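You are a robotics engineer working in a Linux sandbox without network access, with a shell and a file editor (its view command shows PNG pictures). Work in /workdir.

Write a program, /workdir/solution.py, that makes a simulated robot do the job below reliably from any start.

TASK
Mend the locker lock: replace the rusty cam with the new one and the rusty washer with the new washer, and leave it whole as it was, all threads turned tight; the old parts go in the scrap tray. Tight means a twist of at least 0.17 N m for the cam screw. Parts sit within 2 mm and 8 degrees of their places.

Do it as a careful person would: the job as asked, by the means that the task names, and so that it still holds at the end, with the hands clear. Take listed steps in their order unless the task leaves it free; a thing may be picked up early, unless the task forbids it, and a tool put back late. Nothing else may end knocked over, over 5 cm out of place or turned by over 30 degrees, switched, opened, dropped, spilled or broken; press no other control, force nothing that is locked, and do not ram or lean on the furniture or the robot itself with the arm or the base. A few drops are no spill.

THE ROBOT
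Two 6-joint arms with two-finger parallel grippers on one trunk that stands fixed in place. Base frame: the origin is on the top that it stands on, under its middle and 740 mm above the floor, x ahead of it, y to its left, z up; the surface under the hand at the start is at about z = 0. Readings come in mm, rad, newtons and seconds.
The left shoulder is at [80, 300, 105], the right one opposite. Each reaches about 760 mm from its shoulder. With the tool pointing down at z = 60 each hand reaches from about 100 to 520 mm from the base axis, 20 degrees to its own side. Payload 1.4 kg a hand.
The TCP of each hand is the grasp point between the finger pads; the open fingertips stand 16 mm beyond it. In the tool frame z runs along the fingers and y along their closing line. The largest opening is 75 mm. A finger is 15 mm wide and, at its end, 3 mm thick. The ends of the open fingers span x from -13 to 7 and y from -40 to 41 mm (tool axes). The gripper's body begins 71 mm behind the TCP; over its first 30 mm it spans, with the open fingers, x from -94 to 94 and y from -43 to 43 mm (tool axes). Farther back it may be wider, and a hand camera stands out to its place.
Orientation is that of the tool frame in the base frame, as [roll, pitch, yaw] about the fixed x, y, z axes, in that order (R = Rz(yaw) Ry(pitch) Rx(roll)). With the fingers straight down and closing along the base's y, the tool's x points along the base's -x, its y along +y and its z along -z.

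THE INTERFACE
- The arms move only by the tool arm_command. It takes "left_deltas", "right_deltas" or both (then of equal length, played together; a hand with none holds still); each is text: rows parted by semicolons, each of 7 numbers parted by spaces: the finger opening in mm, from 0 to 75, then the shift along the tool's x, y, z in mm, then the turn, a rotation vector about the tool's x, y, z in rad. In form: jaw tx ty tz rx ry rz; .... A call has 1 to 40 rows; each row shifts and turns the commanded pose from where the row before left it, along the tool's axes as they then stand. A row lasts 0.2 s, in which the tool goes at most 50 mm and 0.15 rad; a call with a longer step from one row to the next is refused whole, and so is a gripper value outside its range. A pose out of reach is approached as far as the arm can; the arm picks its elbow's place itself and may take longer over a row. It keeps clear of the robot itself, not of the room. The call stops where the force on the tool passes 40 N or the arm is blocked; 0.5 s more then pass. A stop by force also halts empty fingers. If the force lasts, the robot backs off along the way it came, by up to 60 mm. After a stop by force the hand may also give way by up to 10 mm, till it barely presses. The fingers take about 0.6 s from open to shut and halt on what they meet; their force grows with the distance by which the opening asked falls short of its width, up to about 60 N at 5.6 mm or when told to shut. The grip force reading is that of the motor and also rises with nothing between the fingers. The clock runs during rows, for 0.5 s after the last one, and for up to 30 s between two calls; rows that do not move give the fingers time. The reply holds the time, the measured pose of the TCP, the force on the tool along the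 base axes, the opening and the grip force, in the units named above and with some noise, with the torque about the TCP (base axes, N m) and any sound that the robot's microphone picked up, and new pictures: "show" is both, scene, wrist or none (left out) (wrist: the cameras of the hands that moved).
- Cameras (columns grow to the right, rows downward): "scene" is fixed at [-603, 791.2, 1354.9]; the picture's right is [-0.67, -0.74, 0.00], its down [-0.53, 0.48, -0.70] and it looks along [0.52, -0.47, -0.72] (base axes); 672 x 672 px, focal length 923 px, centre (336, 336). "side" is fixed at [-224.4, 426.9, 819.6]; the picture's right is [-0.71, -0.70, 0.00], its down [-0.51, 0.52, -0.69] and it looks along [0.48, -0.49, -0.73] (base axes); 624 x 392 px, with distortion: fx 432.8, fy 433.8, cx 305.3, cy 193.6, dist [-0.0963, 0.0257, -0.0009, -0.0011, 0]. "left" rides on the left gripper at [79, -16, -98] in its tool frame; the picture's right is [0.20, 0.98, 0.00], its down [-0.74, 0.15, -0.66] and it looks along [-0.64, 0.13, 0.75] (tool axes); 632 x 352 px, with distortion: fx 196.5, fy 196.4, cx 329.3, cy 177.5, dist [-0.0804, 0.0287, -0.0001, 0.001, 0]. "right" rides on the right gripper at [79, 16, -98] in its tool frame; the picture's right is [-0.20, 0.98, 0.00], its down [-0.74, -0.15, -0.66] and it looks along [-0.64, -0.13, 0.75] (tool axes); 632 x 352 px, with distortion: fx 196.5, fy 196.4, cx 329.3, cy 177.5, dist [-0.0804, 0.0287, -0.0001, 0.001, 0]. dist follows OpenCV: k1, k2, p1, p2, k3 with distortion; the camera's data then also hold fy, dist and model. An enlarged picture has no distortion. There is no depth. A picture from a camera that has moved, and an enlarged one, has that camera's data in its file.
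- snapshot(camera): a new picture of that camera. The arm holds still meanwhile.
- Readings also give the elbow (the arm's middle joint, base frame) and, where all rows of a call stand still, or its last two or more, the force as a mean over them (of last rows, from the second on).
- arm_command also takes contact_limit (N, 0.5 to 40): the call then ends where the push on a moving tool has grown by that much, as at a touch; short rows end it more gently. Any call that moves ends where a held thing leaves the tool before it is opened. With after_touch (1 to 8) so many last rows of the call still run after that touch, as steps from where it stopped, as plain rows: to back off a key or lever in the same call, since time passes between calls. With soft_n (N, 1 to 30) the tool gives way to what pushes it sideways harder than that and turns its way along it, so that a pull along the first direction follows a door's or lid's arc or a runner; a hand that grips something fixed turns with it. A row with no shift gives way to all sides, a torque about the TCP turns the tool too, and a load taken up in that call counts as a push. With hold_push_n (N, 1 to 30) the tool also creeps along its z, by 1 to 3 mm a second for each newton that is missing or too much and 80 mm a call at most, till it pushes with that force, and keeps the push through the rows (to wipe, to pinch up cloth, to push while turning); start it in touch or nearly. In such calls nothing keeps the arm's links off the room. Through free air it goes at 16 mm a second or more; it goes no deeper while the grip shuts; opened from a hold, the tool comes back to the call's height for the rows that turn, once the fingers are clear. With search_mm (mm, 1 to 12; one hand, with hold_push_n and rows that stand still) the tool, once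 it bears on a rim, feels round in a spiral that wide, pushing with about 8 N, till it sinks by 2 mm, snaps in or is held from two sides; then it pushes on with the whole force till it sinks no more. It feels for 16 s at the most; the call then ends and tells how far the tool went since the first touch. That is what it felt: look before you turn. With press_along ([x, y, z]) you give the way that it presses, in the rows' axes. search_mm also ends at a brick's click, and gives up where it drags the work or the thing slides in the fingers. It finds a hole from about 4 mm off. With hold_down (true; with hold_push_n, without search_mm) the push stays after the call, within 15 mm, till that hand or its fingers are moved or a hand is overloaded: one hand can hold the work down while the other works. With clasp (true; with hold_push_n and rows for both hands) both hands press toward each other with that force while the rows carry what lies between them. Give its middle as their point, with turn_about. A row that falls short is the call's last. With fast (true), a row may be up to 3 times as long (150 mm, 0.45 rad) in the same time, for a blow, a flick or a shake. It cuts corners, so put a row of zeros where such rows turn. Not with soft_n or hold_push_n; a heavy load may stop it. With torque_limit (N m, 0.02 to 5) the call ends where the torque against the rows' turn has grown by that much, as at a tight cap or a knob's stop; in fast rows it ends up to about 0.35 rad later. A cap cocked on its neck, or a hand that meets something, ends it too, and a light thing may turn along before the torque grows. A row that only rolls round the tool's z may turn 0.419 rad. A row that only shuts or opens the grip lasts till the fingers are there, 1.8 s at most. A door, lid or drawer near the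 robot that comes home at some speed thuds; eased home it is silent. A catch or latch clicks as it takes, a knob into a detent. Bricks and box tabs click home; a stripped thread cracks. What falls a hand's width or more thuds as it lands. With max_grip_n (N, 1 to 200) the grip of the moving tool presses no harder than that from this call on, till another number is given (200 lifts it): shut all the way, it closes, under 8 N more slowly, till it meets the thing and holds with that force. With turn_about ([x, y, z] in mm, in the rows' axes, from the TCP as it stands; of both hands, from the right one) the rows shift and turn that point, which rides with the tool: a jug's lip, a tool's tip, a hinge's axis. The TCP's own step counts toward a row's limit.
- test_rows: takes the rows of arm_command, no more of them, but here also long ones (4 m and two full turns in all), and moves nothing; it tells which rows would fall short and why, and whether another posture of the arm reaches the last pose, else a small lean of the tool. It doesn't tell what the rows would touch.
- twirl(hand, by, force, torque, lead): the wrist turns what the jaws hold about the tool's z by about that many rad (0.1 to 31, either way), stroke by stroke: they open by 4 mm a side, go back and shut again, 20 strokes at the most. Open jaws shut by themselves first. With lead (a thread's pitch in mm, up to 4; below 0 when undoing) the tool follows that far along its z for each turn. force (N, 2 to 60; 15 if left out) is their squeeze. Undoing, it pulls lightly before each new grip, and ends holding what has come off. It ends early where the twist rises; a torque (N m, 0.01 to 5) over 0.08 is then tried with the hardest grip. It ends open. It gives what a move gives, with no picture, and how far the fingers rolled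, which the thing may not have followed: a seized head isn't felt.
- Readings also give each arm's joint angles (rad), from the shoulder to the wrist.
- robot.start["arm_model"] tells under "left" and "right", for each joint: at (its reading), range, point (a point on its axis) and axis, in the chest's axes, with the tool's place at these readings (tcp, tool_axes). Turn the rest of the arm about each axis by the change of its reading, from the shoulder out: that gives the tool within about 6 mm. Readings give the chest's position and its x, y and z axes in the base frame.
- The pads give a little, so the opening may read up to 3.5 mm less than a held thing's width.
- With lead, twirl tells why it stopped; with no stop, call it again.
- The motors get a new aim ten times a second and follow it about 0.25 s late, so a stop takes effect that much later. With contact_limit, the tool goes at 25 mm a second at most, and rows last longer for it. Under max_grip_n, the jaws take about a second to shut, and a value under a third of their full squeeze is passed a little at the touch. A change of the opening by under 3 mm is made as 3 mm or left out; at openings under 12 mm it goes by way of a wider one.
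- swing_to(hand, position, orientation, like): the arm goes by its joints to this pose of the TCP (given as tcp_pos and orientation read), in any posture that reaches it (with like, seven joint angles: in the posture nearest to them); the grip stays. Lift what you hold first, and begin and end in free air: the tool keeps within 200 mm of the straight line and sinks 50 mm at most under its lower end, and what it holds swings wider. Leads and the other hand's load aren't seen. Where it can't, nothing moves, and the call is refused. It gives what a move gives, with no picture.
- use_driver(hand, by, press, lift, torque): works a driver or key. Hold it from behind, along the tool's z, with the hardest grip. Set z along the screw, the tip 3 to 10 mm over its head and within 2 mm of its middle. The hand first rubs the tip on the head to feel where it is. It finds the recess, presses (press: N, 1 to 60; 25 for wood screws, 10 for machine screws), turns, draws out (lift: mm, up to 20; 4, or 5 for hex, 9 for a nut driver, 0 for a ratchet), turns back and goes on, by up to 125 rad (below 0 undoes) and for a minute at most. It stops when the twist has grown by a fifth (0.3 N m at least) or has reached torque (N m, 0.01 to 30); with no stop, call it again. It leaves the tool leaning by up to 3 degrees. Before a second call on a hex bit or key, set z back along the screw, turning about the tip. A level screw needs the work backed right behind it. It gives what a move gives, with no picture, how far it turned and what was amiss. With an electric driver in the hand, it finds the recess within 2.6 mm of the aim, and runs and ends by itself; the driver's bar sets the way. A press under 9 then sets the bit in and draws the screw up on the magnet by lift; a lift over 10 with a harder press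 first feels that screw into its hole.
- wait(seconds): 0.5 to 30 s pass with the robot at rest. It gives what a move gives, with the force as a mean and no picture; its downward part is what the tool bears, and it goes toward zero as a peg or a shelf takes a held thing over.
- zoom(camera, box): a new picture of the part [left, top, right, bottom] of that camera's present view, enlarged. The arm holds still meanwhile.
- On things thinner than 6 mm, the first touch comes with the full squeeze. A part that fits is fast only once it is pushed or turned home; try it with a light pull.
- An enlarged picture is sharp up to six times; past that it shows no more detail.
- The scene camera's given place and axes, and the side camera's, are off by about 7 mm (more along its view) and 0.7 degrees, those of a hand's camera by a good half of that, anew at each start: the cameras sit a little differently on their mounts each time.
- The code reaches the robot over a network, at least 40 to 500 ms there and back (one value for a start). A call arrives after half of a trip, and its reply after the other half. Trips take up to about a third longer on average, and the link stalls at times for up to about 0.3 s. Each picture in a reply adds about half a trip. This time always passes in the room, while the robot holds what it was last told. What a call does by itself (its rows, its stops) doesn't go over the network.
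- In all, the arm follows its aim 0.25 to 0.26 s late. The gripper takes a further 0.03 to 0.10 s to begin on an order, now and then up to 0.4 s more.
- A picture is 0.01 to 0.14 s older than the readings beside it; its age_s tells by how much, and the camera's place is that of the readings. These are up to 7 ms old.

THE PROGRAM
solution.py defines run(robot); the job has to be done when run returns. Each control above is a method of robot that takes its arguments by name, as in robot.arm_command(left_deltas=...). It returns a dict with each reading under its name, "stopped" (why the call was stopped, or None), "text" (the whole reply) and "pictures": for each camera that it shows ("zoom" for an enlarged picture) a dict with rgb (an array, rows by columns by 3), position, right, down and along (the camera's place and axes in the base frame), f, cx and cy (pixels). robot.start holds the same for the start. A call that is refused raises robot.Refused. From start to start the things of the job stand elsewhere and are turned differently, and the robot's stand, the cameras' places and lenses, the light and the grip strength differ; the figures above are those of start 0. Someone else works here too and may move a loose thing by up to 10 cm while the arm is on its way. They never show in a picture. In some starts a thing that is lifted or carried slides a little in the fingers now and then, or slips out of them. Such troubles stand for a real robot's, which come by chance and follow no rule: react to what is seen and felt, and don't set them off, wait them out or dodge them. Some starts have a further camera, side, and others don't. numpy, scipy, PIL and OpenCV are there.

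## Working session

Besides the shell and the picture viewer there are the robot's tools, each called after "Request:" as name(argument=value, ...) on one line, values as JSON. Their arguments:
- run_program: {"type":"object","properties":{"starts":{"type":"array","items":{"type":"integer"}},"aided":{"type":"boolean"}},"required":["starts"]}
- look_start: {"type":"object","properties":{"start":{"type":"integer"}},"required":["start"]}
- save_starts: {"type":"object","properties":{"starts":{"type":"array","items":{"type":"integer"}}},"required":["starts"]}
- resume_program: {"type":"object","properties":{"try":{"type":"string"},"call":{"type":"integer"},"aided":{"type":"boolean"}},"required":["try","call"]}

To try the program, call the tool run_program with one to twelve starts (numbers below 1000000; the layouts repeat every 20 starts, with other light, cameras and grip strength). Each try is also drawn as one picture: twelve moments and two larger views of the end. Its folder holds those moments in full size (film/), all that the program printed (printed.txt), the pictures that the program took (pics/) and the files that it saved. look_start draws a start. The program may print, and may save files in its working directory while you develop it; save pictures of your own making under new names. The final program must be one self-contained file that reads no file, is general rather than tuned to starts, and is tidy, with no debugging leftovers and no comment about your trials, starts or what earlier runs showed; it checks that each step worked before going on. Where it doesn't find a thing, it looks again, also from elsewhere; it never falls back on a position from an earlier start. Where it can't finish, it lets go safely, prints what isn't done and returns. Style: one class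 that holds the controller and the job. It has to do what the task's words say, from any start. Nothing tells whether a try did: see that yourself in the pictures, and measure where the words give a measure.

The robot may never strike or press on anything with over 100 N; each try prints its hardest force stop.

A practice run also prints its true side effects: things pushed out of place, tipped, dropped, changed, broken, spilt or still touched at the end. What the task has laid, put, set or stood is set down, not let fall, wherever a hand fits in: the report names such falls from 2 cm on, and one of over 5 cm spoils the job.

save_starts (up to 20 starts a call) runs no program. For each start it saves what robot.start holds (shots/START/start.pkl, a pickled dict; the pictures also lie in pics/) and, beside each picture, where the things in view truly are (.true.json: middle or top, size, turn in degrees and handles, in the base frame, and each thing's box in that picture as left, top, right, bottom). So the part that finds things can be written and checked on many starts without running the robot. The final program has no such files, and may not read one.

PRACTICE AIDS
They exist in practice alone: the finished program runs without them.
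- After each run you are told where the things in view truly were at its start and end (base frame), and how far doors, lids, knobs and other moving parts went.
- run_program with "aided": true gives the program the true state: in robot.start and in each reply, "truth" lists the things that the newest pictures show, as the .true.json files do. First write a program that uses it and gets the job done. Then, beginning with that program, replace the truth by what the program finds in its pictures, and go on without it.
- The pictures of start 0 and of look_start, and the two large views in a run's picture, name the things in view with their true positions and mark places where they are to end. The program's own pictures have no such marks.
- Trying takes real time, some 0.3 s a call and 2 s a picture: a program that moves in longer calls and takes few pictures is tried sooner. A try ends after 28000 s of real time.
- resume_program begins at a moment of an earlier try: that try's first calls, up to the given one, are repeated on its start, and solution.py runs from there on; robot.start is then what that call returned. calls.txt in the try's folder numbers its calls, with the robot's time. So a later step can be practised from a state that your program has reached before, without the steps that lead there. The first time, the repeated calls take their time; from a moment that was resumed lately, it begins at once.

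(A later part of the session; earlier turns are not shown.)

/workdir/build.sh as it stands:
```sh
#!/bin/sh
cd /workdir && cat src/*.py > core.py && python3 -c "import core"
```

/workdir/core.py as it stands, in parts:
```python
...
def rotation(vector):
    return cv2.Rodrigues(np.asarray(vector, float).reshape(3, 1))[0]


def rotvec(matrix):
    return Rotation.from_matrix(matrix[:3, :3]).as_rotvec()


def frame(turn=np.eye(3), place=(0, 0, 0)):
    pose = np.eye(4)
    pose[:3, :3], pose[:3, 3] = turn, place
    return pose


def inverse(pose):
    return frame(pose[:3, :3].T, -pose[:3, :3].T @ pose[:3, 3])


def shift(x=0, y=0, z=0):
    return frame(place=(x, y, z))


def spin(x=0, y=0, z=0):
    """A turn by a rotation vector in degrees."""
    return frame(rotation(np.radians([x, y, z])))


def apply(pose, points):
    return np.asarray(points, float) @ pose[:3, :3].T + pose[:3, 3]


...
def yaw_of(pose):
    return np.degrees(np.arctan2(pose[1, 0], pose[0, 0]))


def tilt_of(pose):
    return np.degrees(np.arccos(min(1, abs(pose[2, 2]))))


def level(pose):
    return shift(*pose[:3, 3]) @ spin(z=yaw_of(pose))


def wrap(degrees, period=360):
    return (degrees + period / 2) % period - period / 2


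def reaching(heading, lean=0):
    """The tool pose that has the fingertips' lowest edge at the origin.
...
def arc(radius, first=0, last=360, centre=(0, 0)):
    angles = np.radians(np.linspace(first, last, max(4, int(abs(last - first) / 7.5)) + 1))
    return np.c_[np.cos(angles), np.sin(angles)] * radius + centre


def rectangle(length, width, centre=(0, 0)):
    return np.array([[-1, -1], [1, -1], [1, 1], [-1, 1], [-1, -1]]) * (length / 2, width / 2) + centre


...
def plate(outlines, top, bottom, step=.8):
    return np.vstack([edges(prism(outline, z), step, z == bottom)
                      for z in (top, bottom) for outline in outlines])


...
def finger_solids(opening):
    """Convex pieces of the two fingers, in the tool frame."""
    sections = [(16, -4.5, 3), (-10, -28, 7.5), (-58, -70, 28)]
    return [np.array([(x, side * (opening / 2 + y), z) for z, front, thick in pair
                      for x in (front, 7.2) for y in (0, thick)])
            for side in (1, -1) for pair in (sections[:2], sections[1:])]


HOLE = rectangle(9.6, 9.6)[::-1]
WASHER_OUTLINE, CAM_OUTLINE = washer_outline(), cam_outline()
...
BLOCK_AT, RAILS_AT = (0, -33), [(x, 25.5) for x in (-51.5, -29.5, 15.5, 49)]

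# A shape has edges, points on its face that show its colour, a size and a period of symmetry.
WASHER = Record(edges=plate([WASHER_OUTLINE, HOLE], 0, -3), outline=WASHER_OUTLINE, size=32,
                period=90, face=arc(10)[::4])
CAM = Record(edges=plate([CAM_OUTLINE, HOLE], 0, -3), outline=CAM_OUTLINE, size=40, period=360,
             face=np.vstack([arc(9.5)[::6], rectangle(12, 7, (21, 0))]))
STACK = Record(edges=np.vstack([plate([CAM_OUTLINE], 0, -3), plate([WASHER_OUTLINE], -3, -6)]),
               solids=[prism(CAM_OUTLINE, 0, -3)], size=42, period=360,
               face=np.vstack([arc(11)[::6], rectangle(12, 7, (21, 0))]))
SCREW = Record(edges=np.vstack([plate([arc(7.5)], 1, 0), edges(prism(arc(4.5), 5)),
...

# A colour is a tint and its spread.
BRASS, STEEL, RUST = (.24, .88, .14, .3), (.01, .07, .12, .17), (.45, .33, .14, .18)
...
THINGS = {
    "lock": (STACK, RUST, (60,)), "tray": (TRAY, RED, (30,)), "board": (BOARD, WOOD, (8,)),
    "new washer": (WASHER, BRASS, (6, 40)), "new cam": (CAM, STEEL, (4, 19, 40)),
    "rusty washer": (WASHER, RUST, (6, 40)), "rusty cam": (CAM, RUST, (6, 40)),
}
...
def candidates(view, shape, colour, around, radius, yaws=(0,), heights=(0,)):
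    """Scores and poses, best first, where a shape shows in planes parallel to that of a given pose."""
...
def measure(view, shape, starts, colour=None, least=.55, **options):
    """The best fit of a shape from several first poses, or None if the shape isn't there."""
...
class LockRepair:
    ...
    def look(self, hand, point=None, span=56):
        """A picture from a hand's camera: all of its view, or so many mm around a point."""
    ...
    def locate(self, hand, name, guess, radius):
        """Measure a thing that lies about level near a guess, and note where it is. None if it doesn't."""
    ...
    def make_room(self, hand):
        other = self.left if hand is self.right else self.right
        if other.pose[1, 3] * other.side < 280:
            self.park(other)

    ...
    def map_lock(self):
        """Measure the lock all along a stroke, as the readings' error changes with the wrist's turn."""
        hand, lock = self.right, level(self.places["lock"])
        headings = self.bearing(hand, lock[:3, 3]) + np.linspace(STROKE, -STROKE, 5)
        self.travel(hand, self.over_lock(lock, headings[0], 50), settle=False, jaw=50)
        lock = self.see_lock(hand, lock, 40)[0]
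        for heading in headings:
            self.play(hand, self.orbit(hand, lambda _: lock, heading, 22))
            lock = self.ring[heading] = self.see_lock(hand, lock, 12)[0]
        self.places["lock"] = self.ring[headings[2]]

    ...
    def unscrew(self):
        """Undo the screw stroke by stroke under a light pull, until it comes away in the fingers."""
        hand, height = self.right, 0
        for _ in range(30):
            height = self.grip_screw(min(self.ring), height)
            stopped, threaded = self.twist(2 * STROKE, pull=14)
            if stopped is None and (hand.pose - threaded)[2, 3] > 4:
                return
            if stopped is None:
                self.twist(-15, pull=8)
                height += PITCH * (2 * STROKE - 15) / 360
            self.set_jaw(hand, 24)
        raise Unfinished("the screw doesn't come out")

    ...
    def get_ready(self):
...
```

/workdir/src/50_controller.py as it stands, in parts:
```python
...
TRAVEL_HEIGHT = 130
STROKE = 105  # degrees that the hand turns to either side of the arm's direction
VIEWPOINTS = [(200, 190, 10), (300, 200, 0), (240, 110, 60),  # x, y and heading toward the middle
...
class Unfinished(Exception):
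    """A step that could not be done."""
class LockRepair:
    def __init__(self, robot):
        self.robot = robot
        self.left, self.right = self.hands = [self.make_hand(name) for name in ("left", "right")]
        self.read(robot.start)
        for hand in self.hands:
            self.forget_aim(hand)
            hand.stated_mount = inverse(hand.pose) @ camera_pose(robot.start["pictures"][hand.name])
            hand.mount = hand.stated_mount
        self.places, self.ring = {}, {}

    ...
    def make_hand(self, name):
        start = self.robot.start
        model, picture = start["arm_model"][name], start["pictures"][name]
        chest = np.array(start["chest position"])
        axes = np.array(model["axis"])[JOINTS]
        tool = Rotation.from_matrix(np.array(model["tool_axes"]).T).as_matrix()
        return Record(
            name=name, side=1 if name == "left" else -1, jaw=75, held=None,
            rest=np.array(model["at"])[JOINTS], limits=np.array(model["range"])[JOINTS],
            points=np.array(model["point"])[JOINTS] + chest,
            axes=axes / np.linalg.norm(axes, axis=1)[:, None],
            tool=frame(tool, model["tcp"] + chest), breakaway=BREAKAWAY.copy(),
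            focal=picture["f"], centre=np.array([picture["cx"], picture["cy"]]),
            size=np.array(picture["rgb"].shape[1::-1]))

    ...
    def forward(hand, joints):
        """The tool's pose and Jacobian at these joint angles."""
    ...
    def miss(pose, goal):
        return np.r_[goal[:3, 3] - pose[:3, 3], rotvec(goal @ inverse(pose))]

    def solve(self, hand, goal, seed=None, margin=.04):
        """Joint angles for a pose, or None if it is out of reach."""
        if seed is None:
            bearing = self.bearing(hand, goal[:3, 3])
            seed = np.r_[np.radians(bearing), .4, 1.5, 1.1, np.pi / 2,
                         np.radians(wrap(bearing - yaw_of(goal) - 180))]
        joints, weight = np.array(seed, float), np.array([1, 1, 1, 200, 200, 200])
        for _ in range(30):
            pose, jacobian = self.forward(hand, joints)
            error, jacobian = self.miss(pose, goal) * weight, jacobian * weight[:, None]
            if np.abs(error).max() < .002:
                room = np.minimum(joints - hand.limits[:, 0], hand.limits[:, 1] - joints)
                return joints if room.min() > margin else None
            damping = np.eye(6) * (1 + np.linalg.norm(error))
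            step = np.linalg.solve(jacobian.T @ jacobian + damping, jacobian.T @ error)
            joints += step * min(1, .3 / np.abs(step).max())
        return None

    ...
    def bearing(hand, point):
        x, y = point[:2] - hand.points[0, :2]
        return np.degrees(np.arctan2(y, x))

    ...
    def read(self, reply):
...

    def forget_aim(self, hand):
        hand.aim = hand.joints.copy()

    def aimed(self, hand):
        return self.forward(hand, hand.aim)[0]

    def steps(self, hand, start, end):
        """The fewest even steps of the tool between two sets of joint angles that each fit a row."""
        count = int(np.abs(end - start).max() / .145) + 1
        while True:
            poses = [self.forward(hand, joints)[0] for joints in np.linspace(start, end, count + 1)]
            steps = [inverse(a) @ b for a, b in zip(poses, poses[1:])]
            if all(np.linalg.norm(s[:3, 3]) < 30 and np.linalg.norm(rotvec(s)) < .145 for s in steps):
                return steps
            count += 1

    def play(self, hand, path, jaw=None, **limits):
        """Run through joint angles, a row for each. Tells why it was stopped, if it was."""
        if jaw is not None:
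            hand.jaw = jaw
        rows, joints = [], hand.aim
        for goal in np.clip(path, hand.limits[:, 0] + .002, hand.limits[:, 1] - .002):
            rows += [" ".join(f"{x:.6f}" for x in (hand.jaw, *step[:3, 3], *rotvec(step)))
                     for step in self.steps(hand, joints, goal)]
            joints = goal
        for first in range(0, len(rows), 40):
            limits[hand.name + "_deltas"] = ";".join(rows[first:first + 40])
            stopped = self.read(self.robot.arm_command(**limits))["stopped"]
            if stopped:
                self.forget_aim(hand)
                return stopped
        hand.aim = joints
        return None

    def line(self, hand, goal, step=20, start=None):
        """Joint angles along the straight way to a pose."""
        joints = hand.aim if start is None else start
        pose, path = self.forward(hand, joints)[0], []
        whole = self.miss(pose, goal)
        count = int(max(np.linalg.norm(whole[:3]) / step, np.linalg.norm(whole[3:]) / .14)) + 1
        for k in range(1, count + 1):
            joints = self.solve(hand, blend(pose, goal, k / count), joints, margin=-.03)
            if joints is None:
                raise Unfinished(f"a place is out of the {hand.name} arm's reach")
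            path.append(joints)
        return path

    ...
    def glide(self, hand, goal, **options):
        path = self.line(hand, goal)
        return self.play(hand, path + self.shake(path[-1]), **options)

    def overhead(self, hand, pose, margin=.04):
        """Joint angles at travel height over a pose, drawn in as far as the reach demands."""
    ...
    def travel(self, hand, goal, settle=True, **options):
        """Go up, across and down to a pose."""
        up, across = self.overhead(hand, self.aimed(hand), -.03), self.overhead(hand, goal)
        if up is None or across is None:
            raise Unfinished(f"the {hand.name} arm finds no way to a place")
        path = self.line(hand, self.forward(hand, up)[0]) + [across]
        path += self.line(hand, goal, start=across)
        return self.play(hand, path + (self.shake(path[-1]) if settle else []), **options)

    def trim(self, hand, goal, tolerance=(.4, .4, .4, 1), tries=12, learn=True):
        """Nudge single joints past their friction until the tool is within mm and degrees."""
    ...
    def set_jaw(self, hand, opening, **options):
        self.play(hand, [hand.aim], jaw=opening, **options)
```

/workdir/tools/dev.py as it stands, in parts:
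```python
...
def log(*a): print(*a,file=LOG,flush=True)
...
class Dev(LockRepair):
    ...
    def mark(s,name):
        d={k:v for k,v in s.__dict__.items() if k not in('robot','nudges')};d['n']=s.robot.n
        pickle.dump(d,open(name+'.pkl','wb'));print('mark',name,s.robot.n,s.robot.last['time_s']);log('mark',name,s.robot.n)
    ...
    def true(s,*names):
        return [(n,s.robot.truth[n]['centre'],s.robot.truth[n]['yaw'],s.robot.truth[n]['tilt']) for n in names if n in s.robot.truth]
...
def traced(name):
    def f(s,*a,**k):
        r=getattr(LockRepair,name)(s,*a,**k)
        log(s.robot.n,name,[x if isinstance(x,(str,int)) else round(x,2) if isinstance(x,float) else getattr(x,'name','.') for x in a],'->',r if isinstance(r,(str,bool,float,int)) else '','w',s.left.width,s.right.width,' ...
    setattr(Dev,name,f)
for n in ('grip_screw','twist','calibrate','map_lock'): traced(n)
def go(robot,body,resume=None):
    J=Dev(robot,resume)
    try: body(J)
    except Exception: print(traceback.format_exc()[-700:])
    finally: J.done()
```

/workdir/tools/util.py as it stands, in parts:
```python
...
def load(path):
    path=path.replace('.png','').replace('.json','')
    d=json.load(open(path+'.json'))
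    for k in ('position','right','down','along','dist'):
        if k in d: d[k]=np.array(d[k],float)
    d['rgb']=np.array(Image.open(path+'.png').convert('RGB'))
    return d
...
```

Request:
resume_program(try="020_start5", call=24)

```text
start 5: the program ran to its end; ended at 213 s after 33 calls; force stops 0; side effects: none; picture: runs/025_start5/film.png
truly, at the start (base frame, mm): new washer middle [218.0, 0.0, 10.0], turned 21.0 degrees; new cam middle [175.0, -29.0, 18.0], turned -62.0 degrees; cam screw middle [300.0, -190.0, 57.0], turned -90.0 degrees; rusty cam middle [300.0, -179.0, 58.0], turned -90.0 degrees; rusty washer middle [300.0, -190.0, 55.0], turned -90.0 degrees; scrap tray top [235.0, 135.0, 4.0], turned -110.0 degrees; leaflet middle [578.0, -308.0, 133.0], turned -103.0 degrees; red scrap tray middle [235.0, 135.0, 15.0], turned -110.0 degrees; cross screwdriver middle [371.0, -60.0, 15.0], turned -81.0 degrees; spares board middle [213.0, -48.0, 10.0], turned -62.0 degrees
truly, at the end (base frame, mm): new washer middle [218.0, 0.0, 10.0], turned 21.0 degrees; new cam middle [175.0, -29.0, 18.0], turned -62.0 degrees; cam screw middle [300.0, -190.0, 57.0], turned -90.0 degrees; rusty cam middle [300.0, -179.0, 58.0], turned -90.0 degrees; rusty washer middle [300.0, -190.0, 55.0], turned -90.0 degrees; scrap tray top [235.0, 135.0, 4.0], turned -110.0 degrees; cross screwdriver middle [371.0, -60.0, 15.0], turned -81.0 degrees; spares board middle [213.0, -48.0, 10.0], turned -62.0 degrees; leaflet middle [578.0, -308.0, 133.0], turned -103.0 degrees; red scrap tray middle [235.0, 135.0, 15.0], turned -110.0 degrees
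0.06 0 0.06 0 0 0 None [11.52  0.66 11.42] [-2.09 -3.5  -1.01]
0 0 0 0.00026 0 0 None [ 0.26 -0.08 -0.17] [21.77 -1.49  1.01]
0 0 0 0.00027 0.0001 0.00008 None [ 0.1  -0.06  0.04] [43.45 18.06  3.18]
0 0.14 0 0 0 0.00097 None [-0.19 12.36  0.02] [  0.57  -1.7  125.04]
```

```bash
cd /workdir && python3 - <<'E'
import json,numpy as np
for s in range(20):
    L={}
    for c in ('scene','side','left','right'):
        try:
            for t in json.load(open(f'shots/{s}/pics/000_{c}.true.json'))['things']: L[t['name']]=t
        except FileNotFoundError: pass
    o=f'{s:2d} '
    for n,k in (('cam screw','lock'),('red scrap tray','tray'),('spares board','board'),('new cam','cam'),('new washer','wash'),('cross screwdriver','drv')):
        if n not in L: o+=f'{k} ?  ';continue
        c=np.array(L[n]['centre']);dl=np.hypot(*(c[:2]-(60,300)));dr=np.hypot(*(c[:2]-(60,-300)))
        o+=f"{k}({c[0]:.0f},{c[1]:.0f}"+(f",{c[2]:.0f}" if k=='wash' else '')+(f" y{L[n]['yaw']:.0f}" if k!='lock' else '')+(f") L{dl:.0f} R{dr:.0f} | " if k!='drv' else ')')
    print(o)
print(L.keys())
E
```

```text
 0 lock(300,-90) L458 R319 | tray(270,260 y-98) L214 R598 | board(197,21 y-114) L311 R349 | cam(188,63 y-114) L269 R385 | wash(183,151,2 y-78) L193 R467 | drv(338,6 y-78)
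 1 lock ?  tray(379,275 y-86) L320 R658 | board(210,92 y-108) L256 R420 | cam(197,133 y-108) L216 R454 | wash(225,-40,2 y34) L378 R308 | drv(390,47 y-97)
 2 lock(300,-190) L546 R264 | tray(248,168 y-59) L230 R504 | board(274,-116 y-104) L468 R282 | cam(258,-76 y-104) L425 R299 | wash(187,15,2 y136) L312 R340 | drv(385,-96 y-86)
 3 lock(300,-40) L416 R354 | tray(301,326 y-69) L242 R671 | board(288,137 y-98) L280 R493 | cam(268,174 y-98) L243 R518 | wash(187,101,2 y-68) L236 R421 | drv(383,75 y-89)
 4 lock(300,-190) L546 R264 | tray(188,152 y-64) L196 R470 | board(293,-60 y-88) L429 R334 | cam(267,-26 y-88) L386 R343 | wash(191,-63,2 y-55) L386 R271 | drv(429,-93 y-90)
 5 lock(300,-190) L546 R264 | tray(235,135 y-110) L241 R469 | board(213,-48 y-62) L380 R295 | cam(175,-29 y-62) L349 R294 | wash(218,0,10 y21) L339 R339 | drv(371,-60 y-81)
 6 lock(300,-190) L546 R264 | tray(216,159 y-103) L210 R485 | board(172,-89 y-60) L405 R239 | cam(133,-71 y-60) L378 R240 | wash(198,-160,8 y-116) L480 R197 | drv(320,-43 y-69)
 7 lock(300,-90) L458 R319 | tray(304,294 y-64) L244 R642 | board(160,33 y-99) L285 R348 | cam(141,71 y-99) L243 R380 | wash(89,-18,6 y128) L319 R283 | drv(349,16 y-98)
 8 lock(250,-140) L479 R248 | tray(359,221 y-103) L309 R601 | board(135,-10 y-108) L319 R300 | cam(122,30 y-108) L277 R336 | wash(238,-83,2 y-9) L422 R281 | drv(339,24 y-69)
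 9 lock(300,-90) L458 R319 | tray(313,278 y-55) L254 R631 | board(253,107 y-88) L273 R450 | cam(227,140 y-88) L231 R471 | wash(193,-1,2 y-106) L329 R327 | drv(369,20 y-101)
10 lock(300,-40) L416 R354 | tray(313,335 y-60) L255 R684 | board(280,88 y-75) L306 R446 | cam(247,115 y-75) L263 R455 | wash(173,76,2 y71) L251 R393 | drv(420,56 y-90)
11 lock(300,-90) L458 R319 | tray(361,274 y-126) L302 R648 | board(167,-6 y-72) L324 R313 | cam(132,19 y-72) L290 R327 | wash(183,39,10 y95) L289 R361 | drv(318,43 y-90)
12 lock(300,-90) L458 R319 | tray(268,262 y-93) L211 R599 | board(266,81 y-97) L301 R433 | cam(245,118 y-97) L260 R457 | wash(191,-40,2 y-123) L364 R291 | drv(388,86 y-99)
13 lock(300,-190) L546 R264 | tray(174,87 y-71) L242 R403 | board(183,-156 y-127) L472 R189 | cam(184,-113 y-127) L431 R224 | wash(170,-255,2 y65) L566 R119 | drv(323,-44 y-86)
14 lock(300,-90) L458 R319 | tray(389,263 y-109) L331 R652 | board(156,2 y-108) L313 R317 | cam(143,42 y-108) L271 R352 | wash(170,-74,10 y100) L390 R251 | drv(269,38 y-86)
15 lock(300,-190) L546 R264 | tray(174,147 y-93) L191 R461 | board(256,-9 y-89) L366 R351 | cam(230,25 y-89) L323 R367 | wash(230,-123,2 y-147) L456 R245 | drv(406,-85 y-83)
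16 lock(300,-190) L546 R264 | tray(235,169 y-108) L219 R501 | board(182,-42 y-108) L363 R285 | cam(169,-2 y-108) L321 R317 | wash(129,21,2 y78) L287 R328 | drv(397,5 y-59)
17 lock(300,-40) L416 R354 | tray(410,313 y-110) L350 R706 | board(232,127 y-124) L244 R460 | cam(230,170 y-124) L214 R500 | wash(289,125,10 y-119) L288 R483 | drv(370,115 y-89)
18 lock(300,-140) L501 R288 | tray(355,243 y-67) L300 R618 | board(199,12 y-121) L320 R342 | cam(195,55 y-121) L280 R380 | wash(174,-43,10 y72) L361 R281 | drv(415,-31 y-86)
19 lock(300,-90) L458 R319 | tray(273,267 y-101) L216 R606 | board(223,54 y-58) L295 R390 | cam(183,70 y-58) L261 R390 | wash(194,-96,2 y-67) L418 R244 | drv(343,36 y-94)
dict_keys(['new washer', 'new cam', 'cam screw', 'rusty cam', 'rusty washer', 'scrap tray', 'red scrap tray', 'leaflet', 'cross screwdriver', 'spares board'])
```

View /workdir/start0/pics/000_side.png

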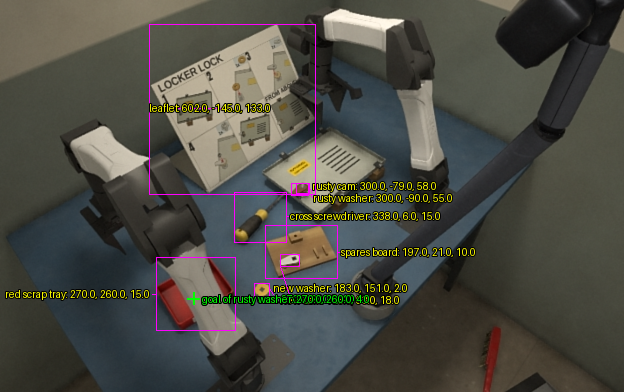

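```bash
cd /workdir && python3 - <<'E'
p='src/50_controller.py';s=open(p).read()
a=s.index("    def forget_aim");b=s.index("    def line(")
s=s[:a]+'''    def forget_aim(self, hand):
        hand.aim, hand.command = hand.joints, hand.pose

    def stations(self, hand, start, end):
        """The fewest tool poses between two sets of joint angles such that each step fits a row."""
        count = int(np.abs(end - start).max() / .145) + 1
        while True:
            poses = [self.forward(hand, joints)[0] for joints in np.linspace(start, end, count + 1)]
            steps = [self.miss(a, b) for a, b in zip(poses, poses[1:])]
            if all(np.linalg.norm(s[:3]) < 30 and np.linalg.norm(s[3:]) < .145 for s in steps):
                return poses[1:]
            count += 1

    @staticmethod
    def row(hand, pose):
        """The row that takes the command to a pose, rounded as the robot does, so no error adds up."""
        step = inverse(hand.command) @ pose
        move, turn = step[:3, 3].round(1), np.radians(np.degrees(rotvec(step)).round(2))
        hand.command = hand.command @ frame(rotation(turn), move)
        return " ".join(f"{x:.6f}" for x in (hand.jaw, *move, *turn))

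    def play(self, hand, path, jaw=None, **limits):
        """Run through joint angles, a row or more for each. Tells why it was stopped, if it was."""
        if jaw is not None:
            hand.jaw = jaw
        rows = []
        for joints in np.clip(path, hand.limits[:, 0] + .002, hand.limits[:, 1] - .002):
            rows += [self.row(hand, pose) for pose in self.stations(hand, hand.aim, joints)]
            hand.aim = joints
        for first in range(0, len(rows), 40):
            limits[hand.name + "_deltas"] = ";".join(rows[first:first + 40])
            stopped = self.read(self.robot.arm_command(**limits))["stopped"]
            if stopped:
                self.forget_aim(hand)
                return stopped
        return None

'''+s[b:]
s=s.replace("self.aimed(hand)","hand.command")
s=s.replace("jaw=75, held=None,","jaw=75, held=None, lock=None,")
open(p,'w').write(s)
p='src/70_screw.py';s=open(p).read()
s=s.replace("self.aimed(hand)","hand.command")
open(p,'w').write(s)
E
./build.sh; python3 - <<'E'
import pickle,sys,numpy as np
sys.path[:0]=['/workdir','/workdir/tools']
d=pickle.load(open('/workdir/runs/020_start3/out.pkl','rb'))
print(d['left'].limits, d['left'].points, d['left'].tool)
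E
ls runs/020_start3/pics | tail -n 3
```

```text
[[-2.58309  3.01942]
 [-1.53589  2.05949]
 [ 0.03491  3.05433]
 [-1.53589  1.53589]
 [ 0.03491  3.10669]
 [-2.05949  2.05949]] [[ 60.1 299.9  64.1]
 [ 80.1 299.7 105. ]
 [191.2 298.5 344.5]
 [443.1 295.8 356.7]
 [482.8 295.4 282.8]
 [443.3 295.  247.4]] [[-9.99975213e-01 -6.72675959e-03  2.07927795e-03  3.99600000e+02]
 [-6.77357416e-03  9.99703384e-01 -2.33936679e-02  2.91700000e+02]
 [-1.92129762e-03 -2.34071721e-02 -9.99724168e-01  1.16400000e+02]
 [ 0.00000000e+00  0.00000000e+00  0.00000000e+00  1.00000000e+00]]
226_zoom.png
245_zoom.json
245_zoom.png
```

```bash
cd /workdir && python3 - <<'E'
p='src/20_shapes.py';s=open(p).read()
s=s.replace('''HOLE = rectangle(9.6, 9.6)[::-1]''','''def hand_points(opening):
    """Points on the fingers and on the gripper's body, in the tool frame."""
    fingers = [(solid[:4] + (solid[4:8] - solid[:4]) * share) * (1, side, 1)
               for solid in finger_solids(opening)[:2] for side in (1, -1)
               for share in np.linspace(0, 1, 9)]
    fingers += [(ring + ring[::-1]) / 2 for ring in fingers]
    return np.vstack(fingers + [list(product(np.linspace(-94, 100, 9), (-46, 0, 46), (-71, -120)))])


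HOLE = rectangle(9.6, 9.6)[::-1]''')
s=s.replace('''# A shape has edges, points on its face that show its colour, a size and a period of symmetry.
WASHER = Record(edges=plate([WASHER_OUTLINE, HOLE], 0, -3), outline=WASHER_OUTLINE, size=32,
                period=90, face=arc(10)[::4])
CAM = Record(edges=plate([CAM_OUTLINE, HOLE], 0, -3), outline=CAM_OUTLINE, size=40, period=360,
             face=np.vstack([arc(9.5)[::6], rectangle(12, 7, (21, 0))]))''','''# A shape has edges, points on its face that show its colour, a size and a period of symmetry.
# A grip is a heading, an offset along x, the width between the fingers, and a cost.
WASHER = Record(edges=plate([WASHER_OUTLINE, HOLE], 0, -3), outline=WASHER_OUTLINE, size=32,
                period=90, face=arc(10)[::4],
                grips=[(heading, 0, 32, .5 if heading % 90 else 0) for heading in range(0, 360, 15)])
CAM = Record(edges=plate([CAM_OUTLINE, HOLE], 0, -3), outline=CAM_OUTLINE, size=40, period=360,
             face=np.vstack([arc(9.5)[::6], rectangle(12, 7, (21, 0))]),
             grips=[(0, 0, 24, 0), (180, 0, 24, 0), (90, 10.5, 45, 4), (270, 10.5, 45, 4)])''')
s=s.replace('''# A colour is''','''# Obstacles: the middle of the top, length, width and corner radius, in the frame of a thing.
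MAST = [((0, 0, 55), 0, 0, 50), ((0, 0, 105), 0, 0, 33), ((0, 0, 900), 0, 0, 25)]
DOOR = [((-106, -21, -12), 248, 198, 0), ((-128, -21, -12), 170, 238, 0)]
FITTINGS = [((0, 0, 0), 140, 100, 0), ((*BLOCK_AT, 18), 28, 22, 0),
            *[((*at, 8), 5, 26, 0) for at in RAILS_AT], ((35, 25, 11), 45, 24, 0)]

# A colour is''')
open(p,'w').write(s)
E
cat > src/75_parts.py <<'E'

    # -- planning

    def obstacles(self, hand):
        found = [(np.eye(4), MAST), (level(self.lock_for(hand)), DOOR), (self.places["board"], FITTINGS)]
        return [(inverse(pose @ shift(*top)), np.array([length, width]) / 2, radius)
                for pose, boxes in found for top, length, width, radius in boxes]

    def lock_for(self, hand):
        return self.places["lock"] if hand.lock is None else hand.lock

    def awkwardness(self, hand, pose, opening, obstacles):
        """What speaks against a tool pose: a lean, a far-turned wrist, and things close to the hand."""
        roll = abs(self.heading(hand, pose) - self.bearing(hand, pose[:3, 3]))
        slope = np.degrees(np.arcsin(pose[2, 1]))
        cost = (tilt_of(pose) / 9) ** 2 + (slope / 7) ** 2 + (roll / 70) ** 4
        points = apply(pose, hand_points(opening))
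        for into, half, radius in obstacles:
            local = apply(into, points)
            beside = np.linalg.norm(np.maximum(np.abs(local[:, :2]) - half, 0), axis=1) - radius
            inside = np.minimum((np.abs(local[:, :2]) - half).max(1), 0)
            gap = np.maximum(beside + inside, local[:, 2]).min()
            cost += 12 * np.exp(-max(gap, -6) / 3) + 2 * np.exp(-max(gap, 0) / 15)
        return cost

    def within_reach(self, hand, pose, slack):
        outward = spin(z=self.bearing(hand, pose[:3, 3]))[:3, 0]
        above = shift(*outward * slack) @ shift(z=HOVER) @ pose
        return (all(self.solve(hand, each, margin=.08) is not None for each in (pose, above))
                and self.overhead(hand, pose) is not None)

    def plan_grip(self, hand, name, slack):
        """The best way for a hand to hold a part, also at the lock if it is to go there, or None."""
        shape, part, obstacles = THINGS[name][0], self.places[name], self.obstacles(hand)
        seats = [self.lock_for(hand) @ spin(z=yaw) for yaw in range(0, 360, shape.period)]
        options = []
        for (heading, offset, width, cost), lean, play in product(shape.grips, LEANS, (14, 7)):
            grip = shift(offset, 0, -GRIP_DEPTH) @ reaching(heading, lean)
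            poses = [part @ grip]
            cost += self.awkwardness(hand, poses[0], width + play, obstacles) + 14 / play
            if name in NEW_PARTS:
                more, seat = min((self.awkwardness(hand, seat @ grip, width, ()), k)
                                 for k, seat in enumerate(seats))
                cost, poses = cost + more + (lean / 9) ** 2, poses + [seats[seat] @ grip]
            options.append(Record(cost=cost, hand=hand, grip=grip, width=width, opening=width + play,
                                  poses=poses))
        for option in sorted(options, key=lambda each: each.cost)[:120]:
            if all(self.within_reach(hand, pose, slack) for pose in option.poses):
                return option
        return None

    def plan_drop(self, hand, slack):
        """The best tool pose for laying a part in the tray, or None."""
        tray, options = self.places["tray"], []
        for x, y, turn, lean in product((-27, 0, 27), (-17, 0, 17), (-40, 0, 40), LEANS):
            spot = apply(tray, (x, y, -26))
            pose = shift(*spot) @ reaching(self.bearing(hand, spot) + turn, lean)
            crowded = sum(8 * np.exp(-np.hypot(x - a, y - b) / 30) for a, b in self.scrapped)
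            options.append(Record(cost=self.awkwardness(hand, pose, 40, ()) + crowded + abs(y) / 17,
                                  pose=pose, spot=(x, y)))
        for option in sorted(options, key=lambda each: each.cost):
            if self.within_reach(hand, option.pose, slack):
                return option
        return None

    def choose_hand(self, name):
        """The hand for a part. The right one has to put the screw away first, which counts against it."""
        costs = {}
        for index, hand in enumerate(self.hands):
            plans = [self.plan_grip(hand, name, 15)]
            plans += [] if name in NEW_PARTS else [self.plan_drop(hand, 15)]
            if None not in plans:
                costs[index] = sum(plan.cost for plan in plans) + (PARKING_COST if hand.held else 0)
        if not costs:
            raise Unfinished(f"the {name} is out of reach")
        return self.hands[min(costs, key=costs.get)]

    # -- carrying parts

    def see_part(self, hand, name, guess, radius):
        """The pose of a cam or washer near a guess, or None. It may lean on something."""
        shape, colour, _ = THINGS[name]
        view = self.look(hand, apply(guess, (shape.size - 32, 0, 0)), 1.2 * shape.size + 1.6 * radius)
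        yaws = range(0, shape.period, 10) if radius > 10 else (-6, 0, 6)
        best = candidates(view, shape, colour, guess, radius, yaws, (-radius / 2, 0, radius / 2))[:3]
        starts = [pose for _, pose in best]
        starts += [starts[0] @ spin(*tilt) for tilt in arc(16)[:-1:8] if radius > 10]
        pose = measure(view, shape, starts, colour, reach=2)
        if pose is None:
            return None
        turn = yaw_of(inverse(guess) @ pose)
        self.places[name] = pose @ spin(z=wrap(turn, shape.period) - turn)
        return self.places[name]

    def see_held(self, hand):
        """Where the part lies in the fingers now, as its pose in the tool frame. None if it is gone."""
        held = hand.held
        if hand.width < held.width - 6:
            return None
        shape, colour, _ = THINGS[held.name]
        guess = hand.pose @ held.pose
        view = self.look(hand, apply(guess, (shape.size - 32, 0, 0)), 1.5 * shape.size)
        pose = measure(view, shape, [guess], colour, least=.75, reach=1.2, slack=(3, 3, 3, 6, 6, 6))
        if pose is None:
            starts = [each @ spin(*tilt) for _, each in candidates(view, shape, colour, guess, 8, (-12, 0, 12))
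                      for tilt in ((0, 0), *arc(16)[:-1:12])]
            pose = measure(view, shape, starts, colour)
        if pose is not None:
            held.pose = inverse(hand.pose) @ pose
        return pose

    def pick(self, hand, name):
        """Take a cam or washer by its rim. Tells whether it is in the fingers."""
        self.make_room(hand)
        plan = self.plan_grip(hand, name, 15)
        if plan is None:
            return False
        self.travel(hand, shift(z=HOVER + 10) @ plan.poses[0], settle=False, jaw=60)
        if self.see_part(hand, name, self.places[name], 40) is None:
            return False
        if np.linalg.norm((self.places[name] - self.places["board"])[:2, 3]) < 130:
            self.locate(hand, "board", self.places["board"], 40)
        plan = self.plan_grip(hand, name, 5)
        if plan is None:
            return False
        above = shift(z=HOVER) @ plan.poses[0]
        if np.linalg.norm(self.miss(hand.command, above)[3:]) > .5:
            self.travel(hand, above, settle=False)
            if self.see_part(hand, name, self.places[name], 15) is None:
                return False
        self.glide(hand, shift(z=18) @ self.places[name] @ plan.grip, jaw=plan.opening)
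        for height, tolerance in ((7, (1, 1, 1.5, 2)), (0, (1, 1, .45, 2))):
            part = self.see_part(hand, name, self.places[name], 7)
            if part is None:
                return False
            self.trim(hand, part @ shift(z=height) @ plan.grip, tolerance, learn=height > 0)
        self.set_jaw(hand, 0, max_grip_n=PLATE_GRIP)
        if -4 < hand.width - plan.width < 1.5:
            hand.held = Record(name=name, width=plan.width, pose=inverse(plan.grip))
            self.rise(hand, HOVER)
            if self.see_held(hand) is not None:
                return True
        self.let_go(hand, plan.opening)
        return False

    def rise(self, hand, height):
        self.play(hand, self.line(hand, shift(z=height) @ hand.pose, step=6, start=hand.joints))

    def let_go(self, hand, opening):
        """Take the push off the hand, open it and lift it away."""
        self.play(hand, [hand.joints])
        self.set_jaw(hand, opening)
        hand.held = None
        self.rise(hand, HOVER)

    def scrap(self, hand):
        """Lay the held part down in the tray."""
        plan = self.plan_drop(hand, 15)
        self.travel(hand, shift(z=60) @ plan.pose, settle=False)
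        self.locate(hand, "tray", self.places["tray"], 40)
        plan = self.plan_drop(hand, 5)
        self.glide(hand, shift(z=45) @ plan.pose)
        self.play(hand, self.line(hand, shift(z=-8) @ plan.pose, step=8))
        self.scrapped.append(plan.spot)
        self.let_go(hand, hand.held.width + 10)
E
python3 - <<'E'
p='/workdir/src/50_controller.py';s=open(p).read()
s=s.replace('''STROKE = 105''','''HOVER = 30  # height over a grip from which it is looked at
GRIP_DEPTH = 2.5  # how far the fingertips reach below a plate's top face
PLATE_GRIP = 28  # N
LEANS = (0, 5, 10, 15, 20, 25, 30, -10)
PARKING_COST = 12
NEW_PARTS = ("new washer", "new cam")
STROKE = 105''')
s=s.replace("self.places, self.ring = {}, {}","self.places, self.ring, self.scrapped = {}, {}, []")
open(p,'w').write(s)
p='/workdir/src/70_screw.py';s=open(p).read()
s=s.replace('''self.places["lock"] = self.ring[headings[2]]''','''self.places["lock"] = hand.lock = self.ring[headings[2]]''')
s=s.replace('''(hand.pose - threaded)[2, 3] > 4:
                return''','''(hand.pose - threaded)[2, 3] > 4:
                hand.held = Record(name="screw")
                return''')
open(p,'w').write(s)
E
./build.sh && cat > /tmp/plan.py <<'E'
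import sys,json,pickle,time; sys.path[:0]=['/workdir','/workdir/tools']
from core import *
for s in range(20):
    L={}
    for c in ('scene','side','left','right'):
        try:
            for t in json.load(open(f'/workdir/shots/{s}/pics/000_{c}.true.json'))['things']: L[t['name']]=t
        except FileNotFoundError: pass
    J=LockRepair(Record(start=pickle.load(open(f'/workdir/shots/{s}/start.pkl','rb'))))
    P=lambda n,dy,z:shift(*L[n]['centre'][:2],z)@spin(z=L[n]['yaw']+dy)
    lock=shift(*(L['cam screw']['centre'][:2] if 'cam screw' in L else (300,-90)),60)@spin(z=90)
    J.places={'lock':lock,'rusty cam':lock,'rusty washer':lock@shift(z=-3),'tray':P('red scrap tray',0,30),'board':P('spares board',180,8),'new cam':P('new cam',180,19)@shift(-10.5),'new washer':P('new washer',0,L['new washer']['centre'][2]+1.5)}
    o=f'{s:2d}';t=time.time()
    for n in ('rusty cam','rusty washer','new washer','new cam'):
        o+=' | '
        for h in J.hands:
            p=J.plan_grip(h,n,15)
            o+=h.name[0]+(' --------- ' if p is None else f"{p.cost:3.0f} h{wrap(yaw_of(p.grip)+180)%360:3.0f} l{tilt_of(p.grip):2.0f} {'n' if p.opening-p.width<9 else ' '}")
    o+=' drop'
    for h in J.hands:
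        p=J.plan_drop(h,15);o+=' -' if p is None else f' {p.cost:.0f}/{tilt_of(p.pose):.0f}'
    print(o,f'{time.time()-t:.0f}s')
E
python3 /tmp/plan.py
```

```text
 0 | l  6 h180 l15  r  3 h  0 l 0   | l  7 h180 l15  r  4 h  0 l 0   | l 10 h  0 l15  r  5 h180 l10   | l 23 h270 l15  r 11 h  0 l 0   drop 0/0 11/30 12s
 1 | l  6 h180 l15  r  3 h  0 l 0   | l  7 h180 l15  r  4 h  0 l 0   | l 13 h255 l15  r  3 h 60 l 0   | l 22 h270 l15  r 12 h  0 l 5   drop 0/0 - 10s
 2 | l --------- r  4 h  0 l 0   | l --------- r  5 h270 l 0   | l --------- r  2 h270 l 0   | l --------- r 11 h  0 l 0   drop 0/0 2/10 13s
 3 | l  4 h180 l10  r  3 h  0 l 0   | l  4 h180 l 5  r  4 h  0 l 0   | l  7 h 60 l10  r  3 h180 l 0   | l 15 h270 l 5  r 25 h  0 l20   drop 0/0 - 10s
 4 | l --------- r  4 h  0 l 0   | l --------- r  5 h270 l 0   | l --------- r  3 h180 l 0   | l --------- r 12 h  0 l 0   drop 0/0 0/5 11s
 5 | l --------- r  4 h  0 l 0   | l --------- r  4 h270 l 0   | l --------- r 15 h 90 l 0   | l --------- r 12 h  0 l 0   drop 0/0 0/5 11s
 6 | l --------- r  4 h  0 l 0   | l --------- r  4 h270 l 0   | l --------- r 22 h240 l10   | l --------- r 13 h  0 l 0   drop 0/0 0/5 14s
 7 | l  6 h180 l15  r  3 h  0 l 0   | l  7 h180 l15  r  4 h  0 l 0   | l --------- r 32 h 45 l20   | l 25 h270 l15  r 11 h  0 l 0   drop 0/0 - 12s
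 8 | l  8 h180 l20  r  3 h  0 l 0   | l  9 h180 l20  r  4 h  0 l 0   | l 19 h285 l20  r  2 h 90 l 0   | l184 h270 l25  r 12 h  0 l 0   drop 0/0 11/30 12s
 9 | l  6 h180 l15  r  3 h  0 l 0   | l  7 h180 l15  r  4 h  0 l 0   | l 11 h 30 l15  r  3 h180 l 0   | l 19 h180 l15  r 14 h  0 l10   drop 0/0 - 12s
10 | l  4 h180 l10  r  3 h  0 l 0   | l  5 h180 l 5  r  4 h  0 l 0   | l  7 h225 l10  r  3 h 45 l 0   | l 14 h180 l10  r 12 h  0 l 5   drop 0/0 - 8s
11 | l  6 h180 l15  r  3 h  0 l 0   | l  7 h180 l15  r  4 h  0 l 0   | l 25 h210 l15  r 15 h  0 l 0   | l 19 h180 l15  r 11 h  0 l 0   drop 0/0 - 9s
12 | l  6 h180 l15  r  3 h  0 l 0   | l  7 h180 l15  r  4 h  0 l 0   | l 12 h 60 l15  r  3 h210 l 0   | l 23 h270 l15  r 11 h  0 l 5   drop 0/0 11/30 10s
13 | l --------- r  4 h  0 l 0   | l --------- r  5 h270 l 0   | l 54 h210 l30 nr 25 h 15 l10 n | l --------- r 12 h  0 l 0   drop 0/0 0/0 10s
14 | l  6 h180 l15  r  3 h  0 l 0   | l  7 h180 l15  r  4 h  0 l 0   | l 16 h180 l15  r 10 h  0 l 0   | l 27 h270 l15  r 11 h  0 l 0   drop 0/0 - 11s
15 | l --------- r  4 h  0 l 0   | l --------- r  4 h270 l 0   | l --------- r  4 h240 l 0   | l --------- r 11 h  0 l 0   drop 0/0 0/5 14s
16 | l --------- r  4 h  0 l 0   | l --------- r  4 h270 l 0   | l --------- r 10 h 60 l 0 n | l --------- r 12 h  0 l 0   drop 0/0 1/10 12s
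17 | l  4 h180 l10  r  3 h  0 l 0   | l  4 h180 l 5  r  4 h  0 l 0   | l 18 h135 l10  r 22 h150 l15   | l 15 h270 l 5  r 19 h  0 l15   drop 0/0 - 10s
18 | l 11 h180 l25  r  3 h  0 l 0   | l --------- r  4 h  0 l 0   | l 30 h210 l20  r 16 h 45 l 0   | l 47 h270 l30  r 11 h  0 l 0   drop 0/0 - 14s
19 | l  6 h180 l15  r  3 h  0 l 0   | l  7 h180 l15  r  4 h  0 l 0   | l 33 h 60 l20 nr  8 h225 l 0   | l 18 h180 l15  r 11 h  0 l 0   drop 0/0 - 10s
```

```bash
cd /workdir && python3 - <<'E'
p='src/20_shapes.py';s=open(p).read()
s=s.replace('''            *[((*at, 8), 5, 26, 0) for at in RAILS_AT], ((35, 25, 11), 45, 24, 0)]''','''            *[((*at, 8), 5, 26, 0) for at in RAILS_AT]]
SPARE_CAM = [((10.5, 0, 0), 45, 24, 0)]''')
open(p,'w').write(s)
p='src/75_parts.py';s=open(p).read()
s=s.replace('''    def obstacles(self, hand):
        found = [(np.eye(4), MAST), (level(self.lock_for(hand)), DOOR), (self.places["board"], FITTINGS)]
''','''    def obstacles(self, hand, name):
        found = [(np.eye(4), MAST), (level(self.lock_for(hand)), DOOR), (self.places["board"], FITTINGS)]
        if name == "new washer":
            found.append((self.places["board"] @ shift(24.5, 25, 11), SPARE_CAM))
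''').replace("self.obstacles(hand)\n","self.obstacles(hand, name)\n").replace("[:120]:",":")
open(p,'w').write(s)
p='src/50_controller.py';s=open(p).read()
s=s.replace("for _ in range(30):\n            pose, jacobian","for _ in range(16):\n            pose, jacobian")
open(p,'w').write(s)
p='tools/dev.py';s=open(p).read()
s=s.replace("for n in ('grip_screw','twist','calibrate','map_lock'): traced(n)","""for n in ('grip_screw','calibrate','map_lock','pick','scrap','let_go','see_held'): traced(n)
_pg=LockRepair.plan_grip
def plan_grip(s,hand,name,slack):
    p=_pg(s,hand,name,slack)
    log(s.robot.n,'  plan',hand.name,name,slack,p and f"cost {p.cost:.1f} h{wrap(yaw_of(p.grip)+180)%360:.0f} l{tilt_of(p.grip):.0f} open {p.opening}");return p
Dev.plan_grip=plan_grip""")
open(p,'w').write(s)
E
./build.sh && cat > solution.py <<'E'
import sys; sys.path.insert(0,'/workdir/tools')
from dev import *
def body(J):
    J.get_ready();J.map_lock();J.unscrew();J.mark('out')
    h=J.right;J.rise(h,25);J.look(h,apply(h.pose,[0,0,25]),30)
    for n,z in (('rusty cam',0),('rusty washer',-3)):
        J.places[n]=J.places['lock']@shift(z=z)
        h=J.choose_hand(n);print(n,h.name)
        if h.held: return
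        ok=J.pick(h,n);print(ok,J.true(n))
        if not ok: return
        if z==0: J.places['lock']=h.lock=J.places[n]
        J.look(h,h.lock[:3,3],40)
        J.scrap(h);J.mark(n.replace(' ','_'))
def run(robot): go(robot,body)
E
```

```text
(no output)
```

Request:
run_program(starts=[3,5,0], aided=true)

```text
start 3: the program ran to its end; ended at 370 s after 192 calls; force stops 0; side effects: rp screw is still touched; picture: runs/026_start3/film.png
truly, at the start (base frame, mm): new washer middle [187.0, 101.0, 2.0], turned -68.0 degrees; new cam middle [268.0, 174.0, 18.0], turned -98.0 degrees; cam screw middle [300.0, -40.0, 57.0], turned -90.0 degrees; rusty cam middle [300.0, -29.0, 58.0], turned -90.0 degrees; rusty washer middle [300.0, -40.0, 55.0], turned -90.0 degrees; scrap tray top [301.0, 326.0, 4.0], turned -69.0 degrees; red scrap tray middle [301.0, 326.0, 15.0], turned -69.0 degrees; leaflet middle [574.0, -256.0, 133.0], turned -97.0 degrees; spares board middle [288.0, 137.0, 10.0], turned -98.0 degrees; cross screwdriver middle [383.0, 75.0, 15.0], turned -89.0 degrees
truly, at the end (base frame, mm): new washer middle [187.0, 101.0, 2.0], turned -68.0 degrees; new cam middle [268.0, 174.0, 18.0], turned -98.0 degrees; cam screw middle [365.0, -399.0, 114.0], turned -73.0 degrees; rusty cam middle [289.0, 347.0, 6.0], turned 11.0 degrees; rusty washer middle [313.0, 305.0, 6.0], turned 1.0 degrees; scrap tray top [301.0, 326.0, 4.0], turned -69.0 degrees; red scrap tray middle [301.0, 326.0, 15.0], turned -69.0 degrees; spares board middle [288.0, 137.0, 10.0], turned -98.0 degrees; cross screwdriver middle [383.0, 75.0, 15.0], turned -89.0 degrees; leaflet middle [574.0, -256.0, 133.0], turned -97.0 degrees
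mark out 136 270.0
rusty cam left
True [('rusty cam', [301.0, -31.0, 89.0], -91.0, 1)]
mark rusty_cam 159 315.1
rusty washer left
True [('rusty washer', [301.0, -42.0, 86.0], -90.0, 1)]
mark rusty_washer 192 369.9

start 5: the program ran to its end; ended at 277 s after 134 calls; force stops 0; side effects: rp screw is still touched; picture: runs/026_start5/film.png
truly, at the start (base frame, mm): new washer middle [218.0, 0.0, 10.0], turned 21.0 degrees; new cam middle [175.0, -29.0, 18.0], turned -62.0 degrees; cam screw middle [300.0, -190.0, 57.0], turned -90.0 degrees; rusty cam middle [300.0, -179.0, 58.0], turned -90.0 degrees; rusty washer middle [300.0, -190.0, 55.0], turned -90.0 degrees; scrap tray top [235.0, 135.0, 4.0], turned -110.0 degrees; leaflet middle [578.0, -308.0, 133.0], turned -103.0 degrees; red scrap tray middle [235.0, 135.0, 15.0], turned -110.0 degrees; cross screwdriver middle [371.0, -60.0, 15.0], turned -81.0 degrees; spares board middle [213.0, -48.0, 10.0], turned -62.0 degrees
truly, at the end (base frame, mm): new washer middle [218.0, 0.0, 10.0], turned 21.0 degrees; new cam middle [175.0, -29.0, 18.0], turned -62.0 degrees; cam screw middle [305.0, -194.0, 92.0], turned 71.0 degrees; rusty cam middle [300.0, -179.0, 59.0], turned -90.0 degrees; rusty washer middle [300.0, -190.0, 56.0], turned -90.0 degrees; scrap tray top [235.0, 135.0, 4.0], turned -110.0 degrees; cross screwdriver middle [371.0, -60.0, 15.0], turned -81.0 degrees; spares board middle [213.0, -48.0, 10.0], turned -62.0 degrees; leaflet middle [578.0, -308.0, 133.0], turned -103.0 degrees; red scrap tray middle [235.0, 135.0, 15.0], turned -110.0 degrees
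mark out 132 275.3
rusty cam right

start 0: the program ran to its end; ended at 390 s after 209 calls; force stops 0; side effects: rp screw is still touched; picture: runs/026_start0/film.png
truly, at the start (base frame, mm): new washer middle [183.0, 151.0, 2.0], turned -78.0 degrees; new cam middle [188.0, 63.0, 18.0], turned -114.0 degrees; cam screw middle [300.0, -90.0, 57.0], turned -90.0 degrees; rusty cam middle [300.0, -79.0, 58.0], turned -90.0 degrees; rusty washer middle [300.0, -90.0, 55.0], turned -90.0 degrees; scrap tray top [270.0, 260.0, 4.0], turned -98.0 degrees; red scrap tray middle [270.0, 260.0, 15.0], turned -98.0 degrees; leaflet middle [602.0, -145.0, 133.0], turned -87.0 degrees; cross screwdriver middle [338.0, 6.0, 15.0], turned -78.0 degrees; spares board middle [197.0, 21.0, 10.0], turned -114.0 degrees
truly, at the end (base frame, mm): new washer middle [183.0, 151.0, 2.0], turned -78.0 degrees; new cam middle [188.0, 63.0, 18.0], turned -114.0 degrees; cam screw middle [360.0, -406.0, 112.0], turned -72.0 degrees; rusty cam middle [257.0, 239.0, 6.0], turned -15.0 degrees; rusty washer middle [269.0, 287.0, 6.0], turned -48.0 degrees; scrap tray top [271.0, 260.0, 4.0], turned -98.0 degrees; red scrap tray middle [271.0, 260.0, 15.0], turned -98.0 degrees; spares board middle [197.0, 21.0, 10.0], turned -114.0 degrees; cross screwdriver middle [338.0, 6.0, 15.0], turned -78.0 degrees; leaflet middle [602.0, -145.0, 133.0], turned -87.0 degrees
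mark out 156 296.1
rusty cam left
True [('rusty cam', [300.0, -80.0, 89.0], -89.0, 1)]
mark rusty_cam 188 350.6
rusty washer left
True [('rusty washer', [300.0, -90.0, 85.0], -90.0, 1)]
mark rusty_washer 209 390.4
```

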